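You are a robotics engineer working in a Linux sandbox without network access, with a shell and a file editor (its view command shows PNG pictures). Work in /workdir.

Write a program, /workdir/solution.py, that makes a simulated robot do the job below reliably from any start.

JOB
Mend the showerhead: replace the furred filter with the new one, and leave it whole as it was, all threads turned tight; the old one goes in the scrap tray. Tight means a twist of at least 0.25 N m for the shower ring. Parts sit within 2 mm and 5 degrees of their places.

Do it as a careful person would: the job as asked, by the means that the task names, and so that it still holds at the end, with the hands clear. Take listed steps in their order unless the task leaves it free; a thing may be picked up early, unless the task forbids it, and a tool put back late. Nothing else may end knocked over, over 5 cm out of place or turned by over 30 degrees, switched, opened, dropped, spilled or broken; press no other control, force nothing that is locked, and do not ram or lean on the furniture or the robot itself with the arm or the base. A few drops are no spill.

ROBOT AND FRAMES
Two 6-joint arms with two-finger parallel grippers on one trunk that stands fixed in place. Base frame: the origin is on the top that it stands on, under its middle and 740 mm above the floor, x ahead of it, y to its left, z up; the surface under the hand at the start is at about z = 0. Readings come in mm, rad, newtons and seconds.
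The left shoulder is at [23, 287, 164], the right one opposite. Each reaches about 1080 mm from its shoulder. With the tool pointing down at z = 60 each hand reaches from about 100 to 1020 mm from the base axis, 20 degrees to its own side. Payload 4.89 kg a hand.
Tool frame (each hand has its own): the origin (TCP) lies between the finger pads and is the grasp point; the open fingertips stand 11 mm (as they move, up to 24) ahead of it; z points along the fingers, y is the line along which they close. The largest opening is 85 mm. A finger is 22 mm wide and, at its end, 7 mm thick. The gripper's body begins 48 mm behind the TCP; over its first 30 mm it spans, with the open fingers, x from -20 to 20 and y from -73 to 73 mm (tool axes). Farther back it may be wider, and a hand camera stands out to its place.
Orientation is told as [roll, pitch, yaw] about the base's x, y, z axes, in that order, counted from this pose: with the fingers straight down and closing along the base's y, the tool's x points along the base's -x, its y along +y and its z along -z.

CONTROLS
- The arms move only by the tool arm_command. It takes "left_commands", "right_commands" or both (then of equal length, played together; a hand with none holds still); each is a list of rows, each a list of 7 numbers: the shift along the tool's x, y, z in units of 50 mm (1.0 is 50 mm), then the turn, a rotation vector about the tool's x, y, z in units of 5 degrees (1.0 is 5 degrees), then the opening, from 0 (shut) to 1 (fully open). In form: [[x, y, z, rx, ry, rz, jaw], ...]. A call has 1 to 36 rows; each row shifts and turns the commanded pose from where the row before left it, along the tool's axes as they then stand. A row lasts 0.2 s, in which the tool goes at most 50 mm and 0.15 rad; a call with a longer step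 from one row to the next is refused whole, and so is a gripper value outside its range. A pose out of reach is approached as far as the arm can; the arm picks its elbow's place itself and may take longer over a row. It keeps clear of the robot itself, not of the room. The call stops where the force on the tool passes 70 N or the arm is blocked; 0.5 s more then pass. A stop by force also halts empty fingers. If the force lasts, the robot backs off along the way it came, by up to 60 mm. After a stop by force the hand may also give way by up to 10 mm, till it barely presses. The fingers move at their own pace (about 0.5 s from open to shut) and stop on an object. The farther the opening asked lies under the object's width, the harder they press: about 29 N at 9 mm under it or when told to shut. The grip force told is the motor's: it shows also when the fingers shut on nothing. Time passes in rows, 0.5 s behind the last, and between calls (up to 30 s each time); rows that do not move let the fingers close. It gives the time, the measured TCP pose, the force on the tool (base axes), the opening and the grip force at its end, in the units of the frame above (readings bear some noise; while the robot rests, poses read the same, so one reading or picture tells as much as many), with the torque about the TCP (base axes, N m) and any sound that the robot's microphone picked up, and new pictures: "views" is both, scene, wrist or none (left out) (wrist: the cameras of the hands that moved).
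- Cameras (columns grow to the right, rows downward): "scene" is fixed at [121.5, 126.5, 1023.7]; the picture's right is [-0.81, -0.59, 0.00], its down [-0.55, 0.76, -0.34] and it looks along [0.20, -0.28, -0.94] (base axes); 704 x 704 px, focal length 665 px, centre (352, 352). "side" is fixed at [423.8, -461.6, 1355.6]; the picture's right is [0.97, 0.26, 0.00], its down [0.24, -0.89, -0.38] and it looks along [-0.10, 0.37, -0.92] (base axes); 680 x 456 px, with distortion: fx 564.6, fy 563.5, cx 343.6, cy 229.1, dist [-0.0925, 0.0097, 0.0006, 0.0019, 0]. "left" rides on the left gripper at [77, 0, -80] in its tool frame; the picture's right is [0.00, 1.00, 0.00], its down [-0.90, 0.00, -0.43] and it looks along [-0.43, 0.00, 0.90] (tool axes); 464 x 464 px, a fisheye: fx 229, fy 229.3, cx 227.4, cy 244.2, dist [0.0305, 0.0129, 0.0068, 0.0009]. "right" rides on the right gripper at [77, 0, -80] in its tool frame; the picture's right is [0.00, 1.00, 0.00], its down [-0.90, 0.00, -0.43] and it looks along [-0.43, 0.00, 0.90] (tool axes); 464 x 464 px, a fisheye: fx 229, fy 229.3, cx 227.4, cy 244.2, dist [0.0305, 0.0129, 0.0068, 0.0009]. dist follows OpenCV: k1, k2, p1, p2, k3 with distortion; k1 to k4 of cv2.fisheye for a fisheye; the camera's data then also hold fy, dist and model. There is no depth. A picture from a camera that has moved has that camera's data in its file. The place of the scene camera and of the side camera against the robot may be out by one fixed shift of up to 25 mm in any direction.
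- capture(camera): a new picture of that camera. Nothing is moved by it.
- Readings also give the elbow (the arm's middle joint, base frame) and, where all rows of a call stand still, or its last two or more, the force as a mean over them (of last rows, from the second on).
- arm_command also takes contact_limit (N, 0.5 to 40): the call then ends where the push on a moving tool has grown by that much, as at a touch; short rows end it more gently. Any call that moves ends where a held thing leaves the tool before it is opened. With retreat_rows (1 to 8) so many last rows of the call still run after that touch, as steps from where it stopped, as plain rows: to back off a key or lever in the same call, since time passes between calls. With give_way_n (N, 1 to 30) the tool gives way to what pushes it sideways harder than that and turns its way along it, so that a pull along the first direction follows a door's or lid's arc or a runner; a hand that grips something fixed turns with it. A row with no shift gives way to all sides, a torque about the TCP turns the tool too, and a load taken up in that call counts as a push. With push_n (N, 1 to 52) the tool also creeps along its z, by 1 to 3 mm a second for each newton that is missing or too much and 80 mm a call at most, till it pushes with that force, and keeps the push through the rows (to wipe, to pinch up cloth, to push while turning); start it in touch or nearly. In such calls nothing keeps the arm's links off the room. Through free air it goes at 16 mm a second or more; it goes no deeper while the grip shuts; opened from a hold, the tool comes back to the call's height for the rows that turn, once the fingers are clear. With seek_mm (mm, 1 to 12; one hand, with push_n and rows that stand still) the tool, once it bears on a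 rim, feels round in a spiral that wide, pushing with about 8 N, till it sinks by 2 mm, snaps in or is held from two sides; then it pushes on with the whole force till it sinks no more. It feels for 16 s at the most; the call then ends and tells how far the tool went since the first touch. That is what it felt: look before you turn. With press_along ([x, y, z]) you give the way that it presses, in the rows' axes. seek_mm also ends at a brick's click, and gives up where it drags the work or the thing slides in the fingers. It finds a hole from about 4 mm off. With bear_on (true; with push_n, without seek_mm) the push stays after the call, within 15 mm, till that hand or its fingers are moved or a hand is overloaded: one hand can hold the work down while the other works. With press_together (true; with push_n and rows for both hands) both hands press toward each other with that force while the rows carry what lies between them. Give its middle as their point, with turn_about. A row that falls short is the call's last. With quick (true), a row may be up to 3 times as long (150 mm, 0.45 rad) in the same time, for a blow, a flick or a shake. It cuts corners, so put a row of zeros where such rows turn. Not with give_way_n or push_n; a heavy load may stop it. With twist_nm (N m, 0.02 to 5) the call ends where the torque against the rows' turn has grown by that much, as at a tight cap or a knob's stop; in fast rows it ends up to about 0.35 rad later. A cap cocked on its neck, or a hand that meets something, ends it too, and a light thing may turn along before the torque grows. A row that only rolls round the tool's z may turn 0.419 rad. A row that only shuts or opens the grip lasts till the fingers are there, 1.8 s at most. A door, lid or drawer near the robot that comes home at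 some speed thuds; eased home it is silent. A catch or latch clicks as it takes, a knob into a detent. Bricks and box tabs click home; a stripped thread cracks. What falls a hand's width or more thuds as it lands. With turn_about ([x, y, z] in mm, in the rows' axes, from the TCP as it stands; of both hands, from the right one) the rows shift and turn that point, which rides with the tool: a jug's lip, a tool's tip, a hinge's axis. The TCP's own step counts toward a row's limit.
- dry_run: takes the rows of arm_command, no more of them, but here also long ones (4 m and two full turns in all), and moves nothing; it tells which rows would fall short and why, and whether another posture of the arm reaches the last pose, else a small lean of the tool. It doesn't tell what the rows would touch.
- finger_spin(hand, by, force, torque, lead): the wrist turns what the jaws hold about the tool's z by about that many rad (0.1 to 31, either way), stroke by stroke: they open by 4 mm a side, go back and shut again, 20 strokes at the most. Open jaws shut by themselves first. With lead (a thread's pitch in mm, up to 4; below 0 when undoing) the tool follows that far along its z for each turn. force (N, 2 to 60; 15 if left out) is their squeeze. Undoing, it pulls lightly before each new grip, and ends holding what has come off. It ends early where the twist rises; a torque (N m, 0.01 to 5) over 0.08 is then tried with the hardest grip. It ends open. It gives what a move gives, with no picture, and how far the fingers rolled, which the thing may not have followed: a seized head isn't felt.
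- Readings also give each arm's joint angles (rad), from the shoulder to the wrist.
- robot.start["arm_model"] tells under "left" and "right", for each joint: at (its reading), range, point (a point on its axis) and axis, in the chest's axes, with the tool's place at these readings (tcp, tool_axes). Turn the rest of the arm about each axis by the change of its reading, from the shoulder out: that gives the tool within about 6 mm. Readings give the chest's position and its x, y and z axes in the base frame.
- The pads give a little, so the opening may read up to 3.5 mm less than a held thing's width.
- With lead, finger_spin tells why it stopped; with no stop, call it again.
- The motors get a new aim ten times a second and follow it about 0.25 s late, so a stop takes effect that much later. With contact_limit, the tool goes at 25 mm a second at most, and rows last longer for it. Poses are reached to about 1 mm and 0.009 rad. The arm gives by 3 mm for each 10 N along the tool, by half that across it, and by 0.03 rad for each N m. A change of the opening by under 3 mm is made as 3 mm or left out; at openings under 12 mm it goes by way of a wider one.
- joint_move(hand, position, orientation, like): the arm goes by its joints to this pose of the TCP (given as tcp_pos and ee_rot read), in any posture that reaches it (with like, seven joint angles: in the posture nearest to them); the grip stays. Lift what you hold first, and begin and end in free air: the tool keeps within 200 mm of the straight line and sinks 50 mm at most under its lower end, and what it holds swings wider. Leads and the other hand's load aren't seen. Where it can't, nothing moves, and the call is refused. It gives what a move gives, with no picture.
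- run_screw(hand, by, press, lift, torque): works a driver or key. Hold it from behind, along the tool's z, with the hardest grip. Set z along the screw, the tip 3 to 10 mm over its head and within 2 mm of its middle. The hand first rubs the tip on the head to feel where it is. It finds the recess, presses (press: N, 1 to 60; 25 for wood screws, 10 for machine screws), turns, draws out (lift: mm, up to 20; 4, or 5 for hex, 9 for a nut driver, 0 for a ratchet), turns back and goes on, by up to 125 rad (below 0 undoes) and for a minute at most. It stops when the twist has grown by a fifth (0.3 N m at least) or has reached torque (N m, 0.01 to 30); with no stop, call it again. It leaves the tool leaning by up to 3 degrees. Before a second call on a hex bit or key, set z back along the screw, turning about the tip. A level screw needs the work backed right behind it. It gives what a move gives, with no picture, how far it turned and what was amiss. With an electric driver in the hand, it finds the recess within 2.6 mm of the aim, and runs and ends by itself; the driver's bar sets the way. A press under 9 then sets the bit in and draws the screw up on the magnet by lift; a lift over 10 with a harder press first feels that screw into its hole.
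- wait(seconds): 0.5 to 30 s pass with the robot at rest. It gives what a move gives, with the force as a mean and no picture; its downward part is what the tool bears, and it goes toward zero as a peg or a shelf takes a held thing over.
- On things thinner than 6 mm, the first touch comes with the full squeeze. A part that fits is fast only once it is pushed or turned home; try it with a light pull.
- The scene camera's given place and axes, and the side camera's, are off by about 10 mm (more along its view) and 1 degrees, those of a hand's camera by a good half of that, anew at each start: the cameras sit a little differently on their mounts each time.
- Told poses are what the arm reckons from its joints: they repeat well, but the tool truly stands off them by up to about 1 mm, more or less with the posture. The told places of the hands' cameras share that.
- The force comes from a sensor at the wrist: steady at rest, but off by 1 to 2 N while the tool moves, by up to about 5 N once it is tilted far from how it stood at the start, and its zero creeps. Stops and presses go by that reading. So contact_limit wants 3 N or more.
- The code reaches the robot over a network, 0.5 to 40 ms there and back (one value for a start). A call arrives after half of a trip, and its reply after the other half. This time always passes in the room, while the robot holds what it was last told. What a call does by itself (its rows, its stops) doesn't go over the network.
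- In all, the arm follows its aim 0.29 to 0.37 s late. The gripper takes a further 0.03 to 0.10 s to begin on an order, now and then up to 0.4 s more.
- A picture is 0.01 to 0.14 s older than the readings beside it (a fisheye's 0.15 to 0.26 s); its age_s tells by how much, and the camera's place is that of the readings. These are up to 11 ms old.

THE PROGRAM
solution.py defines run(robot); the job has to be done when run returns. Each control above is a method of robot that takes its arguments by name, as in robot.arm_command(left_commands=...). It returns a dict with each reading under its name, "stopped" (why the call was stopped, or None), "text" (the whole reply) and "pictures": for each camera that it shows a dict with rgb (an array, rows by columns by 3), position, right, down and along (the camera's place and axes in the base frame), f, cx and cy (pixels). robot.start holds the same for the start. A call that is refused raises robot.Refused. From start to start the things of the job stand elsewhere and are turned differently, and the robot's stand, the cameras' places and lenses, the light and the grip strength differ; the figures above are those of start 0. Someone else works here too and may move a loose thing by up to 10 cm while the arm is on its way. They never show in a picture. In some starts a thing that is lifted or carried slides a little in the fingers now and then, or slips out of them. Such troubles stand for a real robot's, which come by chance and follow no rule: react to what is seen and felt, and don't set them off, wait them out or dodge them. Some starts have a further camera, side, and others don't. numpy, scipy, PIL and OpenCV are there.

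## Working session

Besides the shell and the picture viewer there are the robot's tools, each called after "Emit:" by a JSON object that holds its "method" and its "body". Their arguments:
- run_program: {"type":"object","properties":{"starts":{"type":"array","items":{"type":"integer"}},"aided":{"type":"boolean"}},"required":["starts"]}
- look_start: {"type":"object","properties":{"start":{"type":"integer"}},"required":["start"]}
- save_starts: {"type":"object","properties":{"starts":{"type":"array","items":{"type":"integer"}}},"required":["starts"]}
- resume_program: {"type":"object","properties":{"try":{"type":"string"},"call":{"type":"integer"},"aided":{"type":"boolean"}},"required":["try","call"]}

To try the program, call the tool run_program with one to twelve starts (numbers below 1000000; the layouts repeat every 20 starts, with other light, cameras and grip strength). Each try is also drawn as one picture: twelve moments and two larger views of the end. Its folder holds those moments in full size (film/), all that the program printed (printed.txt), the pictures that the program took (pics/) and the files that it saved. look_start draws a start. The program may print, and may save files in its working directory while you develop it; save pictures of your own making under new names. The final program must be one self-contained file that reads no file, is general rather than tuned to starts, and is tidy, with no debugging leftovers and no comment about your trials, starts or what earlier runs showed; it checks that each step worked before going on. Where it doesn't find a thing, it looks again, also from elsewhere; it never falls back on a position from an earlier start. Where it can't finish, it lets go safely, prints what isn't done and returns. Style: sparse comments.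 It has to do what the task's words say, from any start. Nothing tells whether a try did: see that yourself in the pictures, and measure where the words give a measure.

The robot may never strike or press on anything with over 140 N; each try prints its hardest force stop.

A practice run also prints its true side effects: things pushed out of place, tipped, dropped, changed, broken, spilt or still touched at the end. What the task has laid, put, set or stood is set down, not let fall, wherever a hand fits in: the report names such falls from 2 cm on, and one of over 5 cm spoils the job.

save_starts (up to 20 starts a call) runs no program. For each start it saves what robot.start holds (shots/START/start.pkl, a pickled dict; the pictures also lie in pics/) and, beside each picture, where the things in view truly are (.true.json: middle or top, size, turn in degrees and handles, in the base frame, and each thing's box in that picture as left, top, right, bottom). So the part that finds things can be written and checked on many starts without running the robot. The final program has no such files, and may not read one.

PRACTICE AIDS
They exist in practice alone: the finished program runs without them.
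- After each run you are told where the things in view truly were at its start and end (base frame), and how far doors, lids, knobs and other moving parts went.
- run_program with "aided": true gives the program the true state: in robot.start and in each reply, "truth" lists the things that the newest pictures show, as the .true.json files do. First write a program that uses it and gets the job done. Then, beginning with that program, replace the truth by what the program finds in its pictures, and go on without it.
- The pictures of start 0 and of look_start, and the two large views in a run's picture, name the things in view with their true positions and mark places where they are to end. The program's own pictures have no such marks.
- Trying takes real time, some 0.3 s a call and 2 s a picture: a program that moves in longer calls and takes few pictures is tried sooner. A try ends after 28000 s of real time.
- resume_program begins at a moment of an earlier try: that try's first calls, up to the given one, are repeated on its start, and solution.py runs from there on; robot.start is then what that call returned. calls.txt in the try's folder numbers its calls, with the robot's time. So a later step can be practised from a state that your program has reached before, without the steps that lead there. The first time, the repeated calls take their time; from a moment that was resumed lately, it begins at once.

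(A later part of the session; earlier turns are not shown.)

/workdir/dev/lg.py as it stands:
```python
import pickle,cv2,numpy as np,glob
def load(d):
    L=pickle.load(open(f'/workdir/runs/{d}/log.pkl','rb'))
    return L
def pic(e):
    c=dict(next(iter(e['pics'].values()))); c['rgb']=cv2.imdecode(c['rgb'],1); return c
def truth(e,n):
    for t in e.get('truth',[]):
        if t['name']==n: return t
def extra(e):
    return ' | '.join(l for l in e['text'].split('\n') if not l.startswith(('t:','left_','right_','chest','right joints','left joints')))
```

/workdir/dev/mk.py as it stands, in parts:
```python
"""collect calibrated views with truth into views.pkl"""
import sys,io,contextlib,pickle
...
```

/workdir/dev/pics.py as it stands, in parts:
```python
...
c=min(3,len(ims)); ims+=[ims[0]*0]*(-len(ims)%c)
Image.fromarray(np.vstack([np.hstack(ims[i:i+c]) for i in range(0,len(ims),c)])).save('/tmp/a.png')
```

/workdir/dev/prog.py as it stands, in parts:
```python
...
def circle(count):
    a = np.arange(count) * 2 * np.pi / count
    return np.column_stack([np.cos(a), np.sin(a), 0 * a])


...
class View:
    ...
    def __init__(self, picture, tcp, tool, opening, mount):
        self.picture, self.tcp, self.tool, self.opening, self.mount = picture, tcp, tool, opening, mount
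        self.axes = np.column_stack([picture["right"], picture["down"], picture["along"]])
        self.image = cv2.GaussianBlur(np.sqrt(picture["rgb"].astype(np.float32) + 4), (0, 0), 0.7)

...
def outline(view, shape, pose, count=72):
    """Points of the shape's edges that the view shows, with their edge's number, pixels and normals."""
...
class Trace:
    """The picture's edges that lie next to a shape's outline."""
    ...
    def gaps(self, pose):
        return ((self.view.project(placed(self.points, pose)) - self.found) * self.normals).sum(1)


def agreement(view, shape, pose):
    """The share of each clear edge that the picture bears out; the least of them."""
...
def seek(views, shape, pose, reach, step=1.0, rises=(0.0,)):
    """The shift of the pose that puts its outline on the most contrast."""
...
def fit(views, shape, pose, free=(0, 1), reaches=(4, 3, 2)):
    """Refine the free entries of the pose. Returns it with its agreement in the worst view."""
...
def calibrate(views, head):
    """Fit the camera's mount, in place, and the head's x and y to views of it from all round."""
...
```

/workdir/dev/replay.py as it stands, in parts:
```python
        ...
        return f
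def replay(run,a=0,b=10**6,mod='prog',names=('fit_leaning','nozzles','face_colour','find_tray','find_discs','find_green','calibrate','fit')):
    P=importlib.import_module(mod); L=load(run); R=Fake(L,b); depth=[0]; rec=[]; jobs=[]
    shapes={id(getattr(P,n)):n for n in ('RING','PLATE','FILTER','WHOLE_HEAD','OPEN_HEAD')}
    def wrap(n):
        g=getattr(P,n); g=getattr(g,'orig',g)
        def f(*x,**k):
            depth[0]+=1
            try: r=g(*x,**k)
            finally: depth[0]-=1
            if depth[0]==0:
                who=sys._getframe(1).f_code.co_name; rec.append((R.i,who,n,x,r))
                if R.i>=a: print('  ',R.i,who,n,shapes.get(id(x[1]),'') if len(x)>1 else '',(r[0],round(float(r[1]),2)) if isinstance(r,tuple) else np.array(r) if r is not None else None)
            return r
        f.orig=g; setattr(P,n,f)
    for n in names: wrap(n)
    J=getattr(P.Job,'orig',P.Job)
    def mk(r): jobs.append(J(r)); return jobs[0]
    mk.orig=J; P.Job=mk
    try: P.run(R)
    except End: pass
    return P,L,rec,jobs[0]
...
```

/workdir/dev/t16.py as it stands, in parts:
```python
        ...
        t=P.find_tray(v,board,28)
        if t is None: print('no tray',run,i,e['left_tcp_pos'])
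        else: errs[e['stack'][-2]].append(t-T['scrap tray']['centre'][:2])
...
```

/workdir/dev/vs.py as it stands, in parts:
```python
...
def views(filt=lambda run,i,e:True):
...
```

View /workdir/runs/021_start104/film.png

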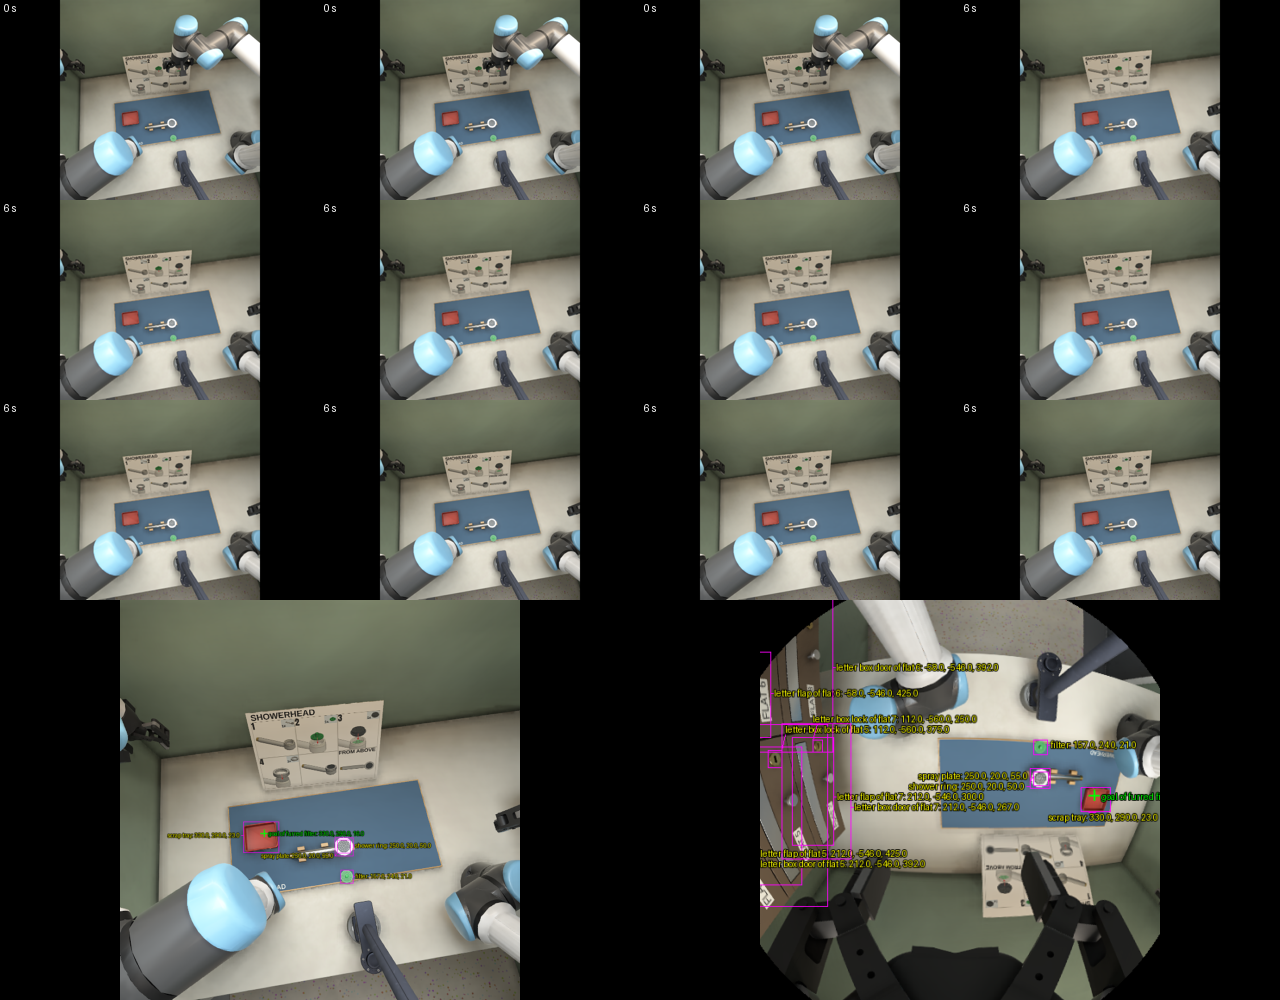

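```bash
cd /workdir/dev; python3 - <<'EOF'
import pickle,glob,numpy as np
rows=[]
for f in glob.glob('../shots/*/start.pkl'):
    s=pickle.load(open(f,'rb')); rows.append((int(f.split('/')[2]),np.round(s['left_tcp_pos']).astype(int).tolist(),np.round(s['right_tcp_pos']).astype(int).tolist()))
print(*[f"{k}:{a}{b}".replace(' ','') for k,a,b in sorted(rows)])
from replay import *
import io,contextlib
with contextlib.redirect_stdout(io.StringIO()): P,L,rec,job=replay('021_start112',10**6,22,'v4')
c=[r for r in rec if r[2]=='calibrate'][0]; views=c[3][0]; pose=c[4][0]
print(job.hand.mount,pose)
for v in views:
    t=P.Trace(v,P.WHOLE_HEAD,pose,3); g=t.gaps(pose); m=t.weight*np.exp(-.5*(g/.9)**2)
    print([ (round(m[t.number==k].mean(),2),round(t.weight[t.number==k].mean(),2),round(np.median(g[t.number==k]),2)) for k in(0,1)].__repr__().replace('np.float64','').replace('np.float32',''), v.picture['f'],v.picture['cx'])
ims=[]
for v in (views[1],views[3],views[6]):
    im=cv2.resize(v.picture['rgb'],None,fx=3,fy=3,interpolation=cv2.INTER_CUBIC); px=P.outline(v,P.WHOLE_HEAD,pose)[2]
    for p in px: cv2.circle(im,tuple(np.round((p+.5)*3-.5).astype(int)),1,(255,0,0),-1)
    x,y=(px.mean(0)*3).astype(int); ims.append(im[y-190:y+190,x-190:x+190])
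cv2.imwrite('/tmp/a.png',np.hstack(ims)[...,::-1])
EOF
```

```text
0:[541,147,265][624,-417,258] 1:[627,261,279][515,-222,277] 2:[590,147,279][606,-425,274] 3:[542,146,306][506,-314,353] 4:[490,405,284][556,-73,264] 5:[540,152,296][544,-314,288] 6:[532,176,282][679,-415,269] 7:[582,200,311][526,-306,272] 8:[533,173,318][505,-243,303] 9:[578,270,296][559,-258,322] 10:[530,183,316][532,-323,333] 11:[547,126,301][587,-434,329] 12:[518,216,304][582,-282,304] 13:[600,186,262][651,-312,304] 14:[552,93,288][530,-307,336] 15:[532,178,359][612,-350,312] 16:[596,105,277][577,-311,353] 17:[562,204,336][600,-432,292] 18:[613,281,304][532,-178,279] 19:[547,127,311][672,-425,283]
[0. 0. 0. 0. 0. 0.] [200.46 -30.34  52.     0.     0.  ]
[((0.38), (0.75), (0.58)), ((0.48), (0.99), (0.23))] 229.0 227.4
[((0.23), (0.63), (-0.53)), ((0.28), (0.8), (-0.2))] 229.0 227.4
[((0.33), (0.83), (-0.22)), ((0.51), (0.94), (0.22))] 229.0 227.4
[((0.4), (0.85), (-0.12)), ((0.47), (0.95), (0.37))] 229.0 227.4
[((0.4), (0.9), (-0.31)), ((0.45), (0.94), (0.33))] 229.0 227.4
[((0.34), (0.83), (-0.03)), ((0.22), (0.57), (-0.16))] 229.0 227.4
[((0.27), (0.8), (-0.06)), ((0.37), (0.95), (-0.44))] 229.0 227.4
[((0.32), (0.82), (0.08)), ((0.42), (0.99), (0.13))] 229.0 227.4
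```

View /tmp/a.png

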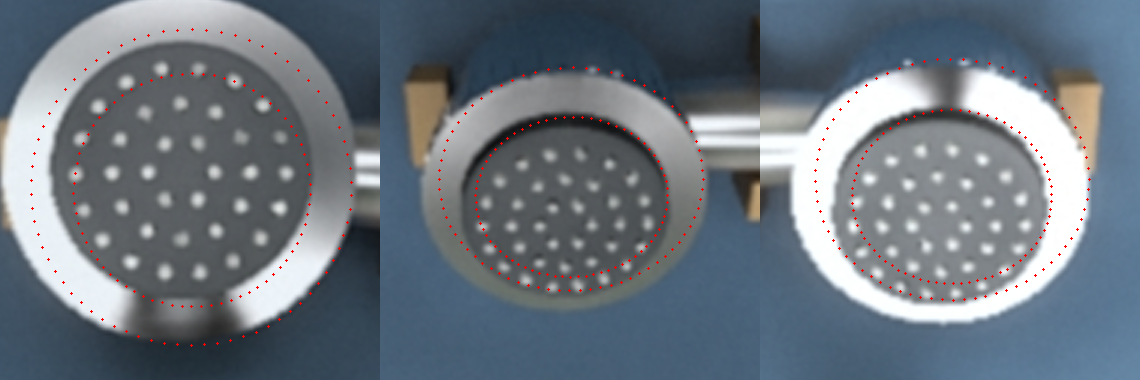

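```bash
cd /workdir/dev; cat > t17.py <<'EOF'
from replay import *
import io,contextlib
with contextlib.redirect_stdout(io.StringIO()): P,L,rec,job=replay('021_start112',10**6,22,'v4')
c=[r for r in rec if r[2]=='calibrate'][0]; views=c[3][0]; head=c[3][1]
for v in views: print(*P.fit([v],P.WHOLE_HEAD,P.seek([v],P.WHOLE_HEAD,head,18,1.5),(0,1,2)))
pose,q=P.calibrate(views,head)
print(job.hand.mount,pose,q,[round(float(P.agreement(v,P.WHOLE_HEAD,pose)),2) for v in views])
ims=[]
for v in (views[1],views[3],views[6]):
    im=cv2.resize(v.picture['rgb'],None,fx=3,fy=3,interpolation=cv2.INTER_CUBIC); px=P.outline(v,P.WHOLE_HEAD,pose)[2]
    for p in px: cv2.circle(im,tuple(np.round((p+.5)*3-.5).astype(int)),1,(255,0,0),-1)
    x,y=(px.mean(0)*3).astype(int); ims.append(im[y-190:y+190,x-190:x+190])
cv2.imwrite('/tmp/a.png',np.hstack(ims)[...,::-1])
import pickle
M={r:m for r,i,m,rim in pickle.load(open('views.pkl','rb'))}; M=np.array(list(M.values())); print(M.min(0),M.max(0),M.std(0))
EOF
python3 t17.py
```

```text
[194.49 -32.87  65.52   0.     0.  ] 0.8756177671521159
[197.34 -35.89  51.88   0.     0.  ] 0.3374076676632504
[204.48 -28.62  53.13   0.     0.  ] 0.5463023351120418
[198.15 -32.71  55.09   0.     0.  ] 0.3057528426949332
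[200.09 -30.42  53.63   0.     0.  ] 0.4755641029978943
[200.88 -27.04  51.26   0.     0.  ] 0.34388306055668494
[202.42 -28.14  55.93   0.     0.  ] 0.36632617427875735
[204.48 -27.48  64.86   0.     0.  ] 0.8311429727328817
[ 2.49 -0.9   6.58 -0.01 -0.    0.02] [200.46 -30.34  52.     0.     0.  ] 0.356822727918261 [0.46, 0.34, 0.37, 0.33, 0.45, 0.26, 0.26, 0.43]
[ -5.39 -10.83  -8.42  -0.02  -0.01  -0.01] [ 7.72  3.01 10.04  0.01  0.02  0.02] [3.3  3.09 4.16 0.01 0.01 0.01]
```

View /tmp/a.png

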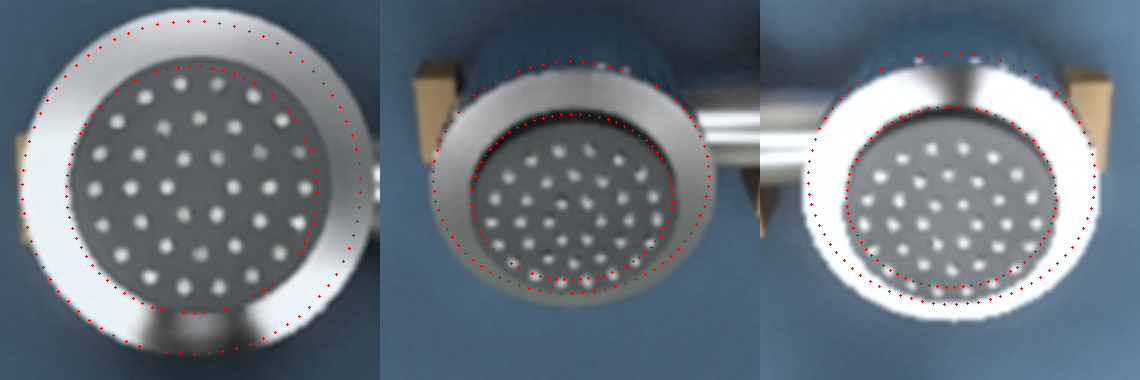

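```bash
cd /workdir; ls dev; wc -l dev/p_vision.py dev/p_robot.py
```

```text
base.py
base2.py
build.sh
cal.pkl
cs.py
d1.py
drop.py
e1.py
e2.py
e3.py
e4.py
e5.py
e6.py
e7.py
e8.py
ex.py
hd.py
hook.py
k1.py
lg.py
mk.py
mkdrop.sh
mont.py
p_robot.py
p_vision.py
pics.py
prog.py
replay.py
show.py
st.py
state62.pkl
t1.py
t10.py
t11.py
t12.py
t13.py
t14.py
t15.py
t16.py
t17.py
t2.py
t3.py
t4.py
t5.py
t6.py
t7.py
t8.py
t9.py
tv.py
v1.py
v3.py
v4.py
views.pkl
vis0.py
vs.py
  323 dev/p_vision.py
  581 dev/p_robot.py
  904 total
```

```bash
cd /workdir; cat dev/p_vision.py
```

```text
"""Replace the showerhead's filter with the left arm, guided by its wrist camera and by touch."""
from dataclasses import dataclass

import cv2
import numpy as np
from scipy.optimize import least_squares
from scipy.spatial import cKDTree
from scipy.spatial.transform import Rotation


@dataclass(frozen=True)
class Shape:
    """A round thing in mm: its clear and its faint edges (radius, height), and solids (r0, r1, z0, z1)."""
    clear: tuple
    faint: tuple
    solids: tuple

    @property
    def edges(self):
        return self.clear + self.faint

    @property
    def radius(self):
        return max(radius for radius, _ in self.edges)


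# Loose parts count from their foot, the head from the rim of its bore.
RING = Shape(((29.1, 15), (20.9, 15)), (), ((20.9, 29.1, 12, 15), (25.7, 29.1, 0, 12)))
FITTED_RING = Shape(RING.clear[:1], (), RING.solids)
PLATE = Shape(((20.5, 17),), ((24.5, 9), (24.5, 6)), ((0, 20.5, 0, 17), (0, 24.5, 6, 9)))
FILTER = Shape(((20.5, 5), (6, 17)), ((20.5, 1),), ((0, 20.5, 1, 5), (0, 6, 5, 17)))
WHOLE_HEAD = Shape(((29.1, 6), (20.5, 11)), (), ((0, 29.1, -9, 6), (0, 20.5, 6, 11)))
OPEN_HEAD = Shape(((25.2, 0), (20.8, 0)), (), ((20.8, 25.2, -18, 0),))
RIM_OVER_BOARD = 40.0
RED, GREEN = 0.3, -0.55
UP = np.array([0.0, 0.0, 1.0])


def turned(vector):
    return Rotation.from_rotvec(vector).as_matrix()


def upright(x, y, z):
    """A pose is x, y, z and the tilts about x and y."""
    return np.array([x, y, z, 0.0, 0.0])


def placed(points, pose):
    return points @ turned([pose[3], pose[4], 0.0]).T + pose[:3]


def circle(count):
    a = np.arange(count) * 2 * np.pi / count
    return np.column_stack([np.cos(a), np.sin(a), 0 * a])


def fingertip(opening):
    """How far the fingertips stand ahead of the TCP."""
    return 11 + 54.9 * (np.sqrt(1 - (opening / 114.3 - 0.092) ** 2) - 0.759)


class View:
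    """A wrist picture. mount is the correction of the camera's told place and axes."""

    def __init__(self, picture, tcp, tool, opening, mount):
        self.picture, self.tcp, self.tool, self.opening, self.mount = picture, tcp, tool, opening, mount
        self.axes = np.column_stack([picture["right"], picture["down"], picture["along"]])
        self.image = cv2.GaussianBlur(np.sqrt(picture["rgb"].astype(np.float32) + 4), (0, 0), 0.7)

    @property
    def eye(self):
        return self.picture["position"] + self.axes @ self.mount[:3]

    def project(self, points):
        c = self.picture
        q = (points - self.eye) @ (self.axes @ turned(self.mount[3:]))
        r = np.hypot(q[..., 0], q[..., 1]) + 1e-9
        t = np.arctan2(r, q[..., 2])
        d = t * np.polyval([*c["dist"][::-1], 1.0], t * t) / r
        return np.stack([c["cx"] + c["f"] * d * q[..., 0], c["cy"] + c["fy"] * d * q[..., 1]], -1)

    def sample(self, pixels):
        grid = pixels.reshape(-1, pixels.shape[-2], 2).astype(np.float32)
        found = cv2.remap(self.image, grid[..., 0], grid[..., 1], cv2.INTER_CUBIC, borderMode=cv2.BORDER_REPLICATE)
        return found.reshape(*pixels.shape[:-1], 3)

    def shows(self, points):
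        """Which points lie in the picture and not behind the gripper."""
        pixels = self.project(points)
        size = np.array(self.image.shape[1::-1])
        seen = ((pixels > 4) & (pixels < size - 5)).all(-1)
        seen &= np.linalg.norm(pixels - [self.picture["cx"], self.picture["cy"]], axis=-1) < 0.55 * size[0]
        eye = (self.eye - self.tcp) @ self.tool
        ray = (points - self.tcp) @ self.tool - eye
        tip = fingertip(self.opening)
        for x in (12.5, 6, 0, -6, -12.5):
            t = (x - eye[0]) / np.minimum(ray[..., 0], -1e-6)
            out, z = abs(eye[1] + t * ray[..., 1]) - self.opening / 2, eye[2] + t * ray[..., 2]
            finger = (z < tip + 1.5) & (out > -1.2) & (out < 10 + 0.7 * (tip - z))
            seen &= ~((t < 1) & (finger | (z < -25)))
        return seen

    def colours(self, points):
        """Log of red, green and blue at these points."""
        return 2 * np.log(np.maximum(self.sample(self.project(points)), 1.0))


def outline(view, shape, pose, count=72):
    """Points of the shape's edges that the view shows, with their edge's number, pixels and normals."""
    outward = np.tile(circle(count), (len(shape.edges), 1))
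    number = np.repeat(np.arange(len(shape.edges)), count)
    radius, height = np.array(shape.edges, float)[number].T
    points = outward * radius[:, None] + UP * height[:, None]
    sight = (view.eye - pose[:3]) @ turned([pose[3], pose[4], 0.0]) - points
    sight /= np.linalg.norm(sight, axis=1, keepdims=True)
    path = points[:, None] + sight[:, None] * np.arange(0.6, 60)[:, None]
    r, z = np.hypot(path[..., 0], path[..., 1]), path[..., 2]
    seen = view.shows(placed(points, pose))
    for r0, r1, z0, z1 in shape.solids:
        seen &= ~((r > r0 + 0.1) & (r < r1 - 0.1) & (z > z0 + 0.1) & (z < z1 - 0.1)).any(1)
    points, outward = points[seen], outward[seen]
    pixels = view.project(placed(points, pose))
    along = view.project(placed(points + 0.1 * np.cross(UP, outward), pose)) - pixels
    normals = along[:, ::-1] * [1, -1] / (np.linalg.norm(along, axis=1, keepdims=True) + 1e-9)
    return points, number[seen], pixels, normals


class Trace:
    """The picture's edges that lie next to a shape's outline."""

    def __init__(self, view, shape, pose, reach):
        self.view = view
        self.points, self.number, pixels, self.normals = outline(view, shape, pose)
        self.found, self.weight = pixels, np.zeros(len(pixels))
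        if not len(pixels):
            return
        steps = np.arange(-reach - 1, reach + 1.01, 0.25)
        profile = view.sample(pixels[:, None] + self.normals[:, None] * steps[:, None])
        slope = np.linalg.norm(profile[:, 4:] - profile[:, :-4], axis=2)
        before, at, after, steps = slope[:, :-2], slope[:, 1:-1], slope[:, 2:], steps[3:-3]
        score = np.where((at >= before) & (at > after), np.sqrt(at) * np.exp(-0.5 * (steps / reach) ** 2), 0)
        best = np.arange(len(pixels)), score.argmax(1)
        fine = (before - after)[best] / np.minimum((before - 2 * at + after)[best], -1e-6)
        self.found = pixels + self.normals * (steps[best[1]] + 0.125 * np.clip(fine, -1, 1))[:, None]
        self.weight = np.clip(at[best] / 0.5, 0, 1) * (score[best] > 0)

    def gaps(self, pose):
        return ((self.view.project(placed(self.points, pose)) - self.found) * self.normals).sum(1)


def agreement(view, shape, pose):
    """The share of each clear edge that the picture bears out; the least of them."""
    trace = Trace(view, shape, pose, 3)
    if len(trace.points) < 25:
        return 0.0
    match = trace.weight * np.exp(-0.5 * (trace.gaps(pose) / 0.9) ** 2)
    return min(match[trace.number == k].sum() / max((trace.number == k).sum(), 12) for k in range(len(shape.clear)))


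def seek(views, shape, pose, reach, step=1.0, rises=(0.0,)):
    """The shift of the pose that puts its outline on the most contrast."""
    line = np.arange(-reach, reach + 0.01, step)
    shifts = np.stack(np.meshgrid(line, line, rises), -1).reshape(-1, 3)
    score = np.zeros(len(shifts))
    for view in views:
        points, _, _, normals = outline(view, shape, pose, 40)
        if len(points):
            pixels = view.project(placed(points, pose) + shifts[:, None])
            contrast = np.linalg.norm(view.sample(pixels + normals * step) - view.sample(pixels - normals * step), axis=2)
            score += np.sqrt(contrast).mean(1)
    return pose + [*shifts[score.argmax()], 0, 0]


def fit(views, shape, pose, free=(0, 1), reaches=(4, 3, 2)):
    """Refine the free entries of the pose. Returns it with its agreement in the worst view."""
    basis = np.diag([1, 1, 1, 0.03, 0.03])[list(free)]
    for reach in reaches:
        traces = [Trace(view, shape, pose, reach) for view in views]

        def misfit(x):
            return np.concatenate([0.05 * x] + [t.weight * t.gaps(pose + x @ basis) for t in traces])

        pose = pose + least_squares(misfit, np.zeros(len(basis)), loss="cauchy", f_scale=0.5, max_nfev=12).x @ basis
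    return pose, min(agreement(view, shape, pose) for view in views)


def fit_leaning(views, shape, pose):
    """Like fit, for a thing that may lean any way on or beside something."""
    fits = []
    for lean in np.vstack([np.zeros(3), circle(6) * 0.35, circle(10) * 0.75]):
        guess = pose + [0, 0, shape.radius * np.sin(np.linalg.norm(lean)), *lean[:2]]
        guess = seek(views, shape, guess, 16, 2.0, (-12, -6, 0, 6, 14, 24))
        fits.append(fit(views, shape, guess, range(5), (5, 4, 3, 2)))
    return max(fits, key=lambda found: found[1])


def calibrate(views, head):
    """Fit the camera's mount, in place, and the head's x and y to views of it from all round."""
    mount = views[0].mount
    poses = [fit([v], WHOLE_HEAD, seek([v], WHOLE_HEAD, head, 18, 1.5), (0, 1, 2))[0] for v in views]
    scale = np.array([1, 1, 1, 0.002, 0.002, 0.002])
    x = np.r_[mount / scale, head[:2]]
    for reach, loss in ((2, "linear"), (3, "cauchy"), (2, "cauchy")):
        traces = [Trace(v, WHOLE_HEAD, p, reach) for v, p in zip(views, poses)]

        def misfit(x):
            mount[:] = x[:6] * scale
            return np.concatenate([0.1 * x[:6]] + [t.weight * t.gaps(upright(*x[6:], head[2])) for t in traces])

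        x = least_squares(misfit, x, loss=loss, f_scale=0.5).x
        mount[:] = x[:6] * scale
        poses = [upright(*x[6:], head[2])] * len(views)
    return poses[0], np.median([agreement(view, WHOLE_HEAD, poses[0]) for view in views])


def redness(colours):
    """Above RED on the tray, below GREEN on the new filter, near zero on blue, grey and brown."""
    return colours[..., 0] - 2 * colours[..., 1] + colours[..., 2]


def blueness(colours):
    return colours[..., 2] - colours[..., 0]


def face_colour(view, pose, radius, height, measure):
    points = placed(circle(48) * radius + UP * height, pose)
    points = points[view.shows(points)]
    return float(np.median(measure(view.colours(points)))) if len(points) > 5 else 0.0


def nozzles(view, pose):
    """Whether the spray plate's outer circle of 18 nozzles shows."""
    line = np.arange(-2, 2.1, 0.5)
    shifts = np.stack(np.meshgrid(line, line, [18.5]), -1).reshape(-1, 1, 3)
    waves = abs(np.fft.rfft(view.colours(placed(circle(144) * 16.8 + shifts, pose)).mean(-1))) / 144
    best = waves[waves[:, 18].argmax()]
    return best[18] > 0.6 * (np.linalg.norm(best[8:40]) + 0.02)


class Plan:
    """A view laid flat on a level plane."""
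    CELL = 1.5

    def __init__(self, view, height, reach=480):
        line = np.arange(-reach, reach, self.CELL)
        self.xy = np.stack(np.meshgrid(line + view.eye[0], line + view.eye[1], indexing="ij"), -1)
        points = np.dstack([self.xy, np.full(self.xy.shape[:2], float(height))])
        self.seen = view.shows(points)
        self.colours = cv2.GaussianBlur(view.colours(points), (0, 0), 1.0)

    def blobs(self, mask, least):
        """The points of each patch of at least so many square mm, largest first."""
        mask = cv2.morphologyEx((mask & self.seen).astype(np.uint8), cv2.MORPH_OPEN, np.ones((3, 3), np.uint8))
        _, labels, stats, _ = cv2.connectedComponentsWithStats(mask)
        areas = stats[1:, cv2.CC_STAT_AREA] * self.CELL ** 2
        return [self.xy[labels == k + 1] for k in np.argsort(-areas) if areas[k] >= least]

    def band_mean(self, image, inner, outer):
        line = np.arange(-30, 31) * self.CELL
        r = np.hypot(*np.meshgrid(line, line))
        kernel = ((r >= inner) & (r <= outer)).astype(np.float32)
        return cv2.filter2D(image.astype(np.float32), -1, kernel / kernel.sum())

    def peaks(self, score, least, most=4):
        places = []
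        while len(places) < most and score.max() > least:
            places.append(self.xy[np.unravel_index(score.argmax(), score.shape)])
            score = np.where(np.linalg.norm(self.xy - places[-1], axis=-1) < 35, -1, score)
        return places


class Board:
    """The blue work board: a rectangle, with its bare places and the clutter on it."""

    def __init__(self, plan, points, bare):
        centre, size, angle = cv2.minAreaRect(points.astype(np.float32))
        self.centre, self.size = np.array(centre), np.array(size)
        self.axes = turned([0, 0, np.radians(angle)])[:2, :2]
        self.blue = float(np.median(blueness(plan.colours)[bare]))
        self.bare = points[::23]
        self.clutter = np.vstack([[[1e4, 1e4]], *plan.blobs(~bare & (self.margin(plan.xy) > 10), 60)])[::3]

    def margin(self, xy):
        """How far inside the board's edge."""
        return (self.size / 2 - abs((xy - self.centre) @ self.axes)).min(-1)


def find_board(view, height):
    plan = Plan(view, height)
    blue = blueness(plan.colours)
    usable = plan.seen & (redness(plan.colours) < RED)
    levels = np.clip(blue[usable] * 100 + 128, 0, 255).astype(np.uint8)
    split = (cv2.threshold(levels, 0, 255, cv2.THRESH_OTSU)[0] - 128) / 100
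    bare = usable & (blue > split) & (redness(plan.colours) > GREEN)
    patches = plan.blobs(bare, 80000)
    return Board(plan, patches[0], bare) if patches else None


def find_discs(view, board, height, radius, hole=0.0):
    """Places on the board where something round lies that is neither blue, green nor red."""
    plan = Plan(view, height)
    thing = np.clip((board.blue - blueness(plan.colours) - 0.1) / 0.2, 0, 1) * plan.seen
    thing *= (redness(plan.colours) > GREEN) & (redness(plan.colours) < RED)
    score = plan.band_mean(thing, hole + 1, radius - 1) - plan.band_mean(thing, radius + 6, radius + 12)
    if hole:
        score -= plan.band_mean(thing, 0, hole - 8)
    return plan.peaks(np.where(board.margin(plan.xy) > 0, score, -1), 0.3)


def find_green(view, board, height):
    plan = Plan(view, height)
    patches = plan.blobs(redness(plan.colours) < GREEN, 300)
    places = [p.mean(0) for p in patches if len(p) * plan.CELL ** 2 < 3500]
    return sorted((p for p in places if board.margin(p) > -130), key=lambda p: -board.margin(p))


def find_tray(view, board, height):
    plan = Plan(view, height)
    for patch in plan.blobs(redness(plan.colours) > RED, 3000):
        centre, size, _ = cv2.minAreaRect(patch.astype(np.float32))
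        if 70 < min(size) and max(size) < 140 and board.margin(np.array(centre)) > -130:
            return np.array(centre)
    return None
```

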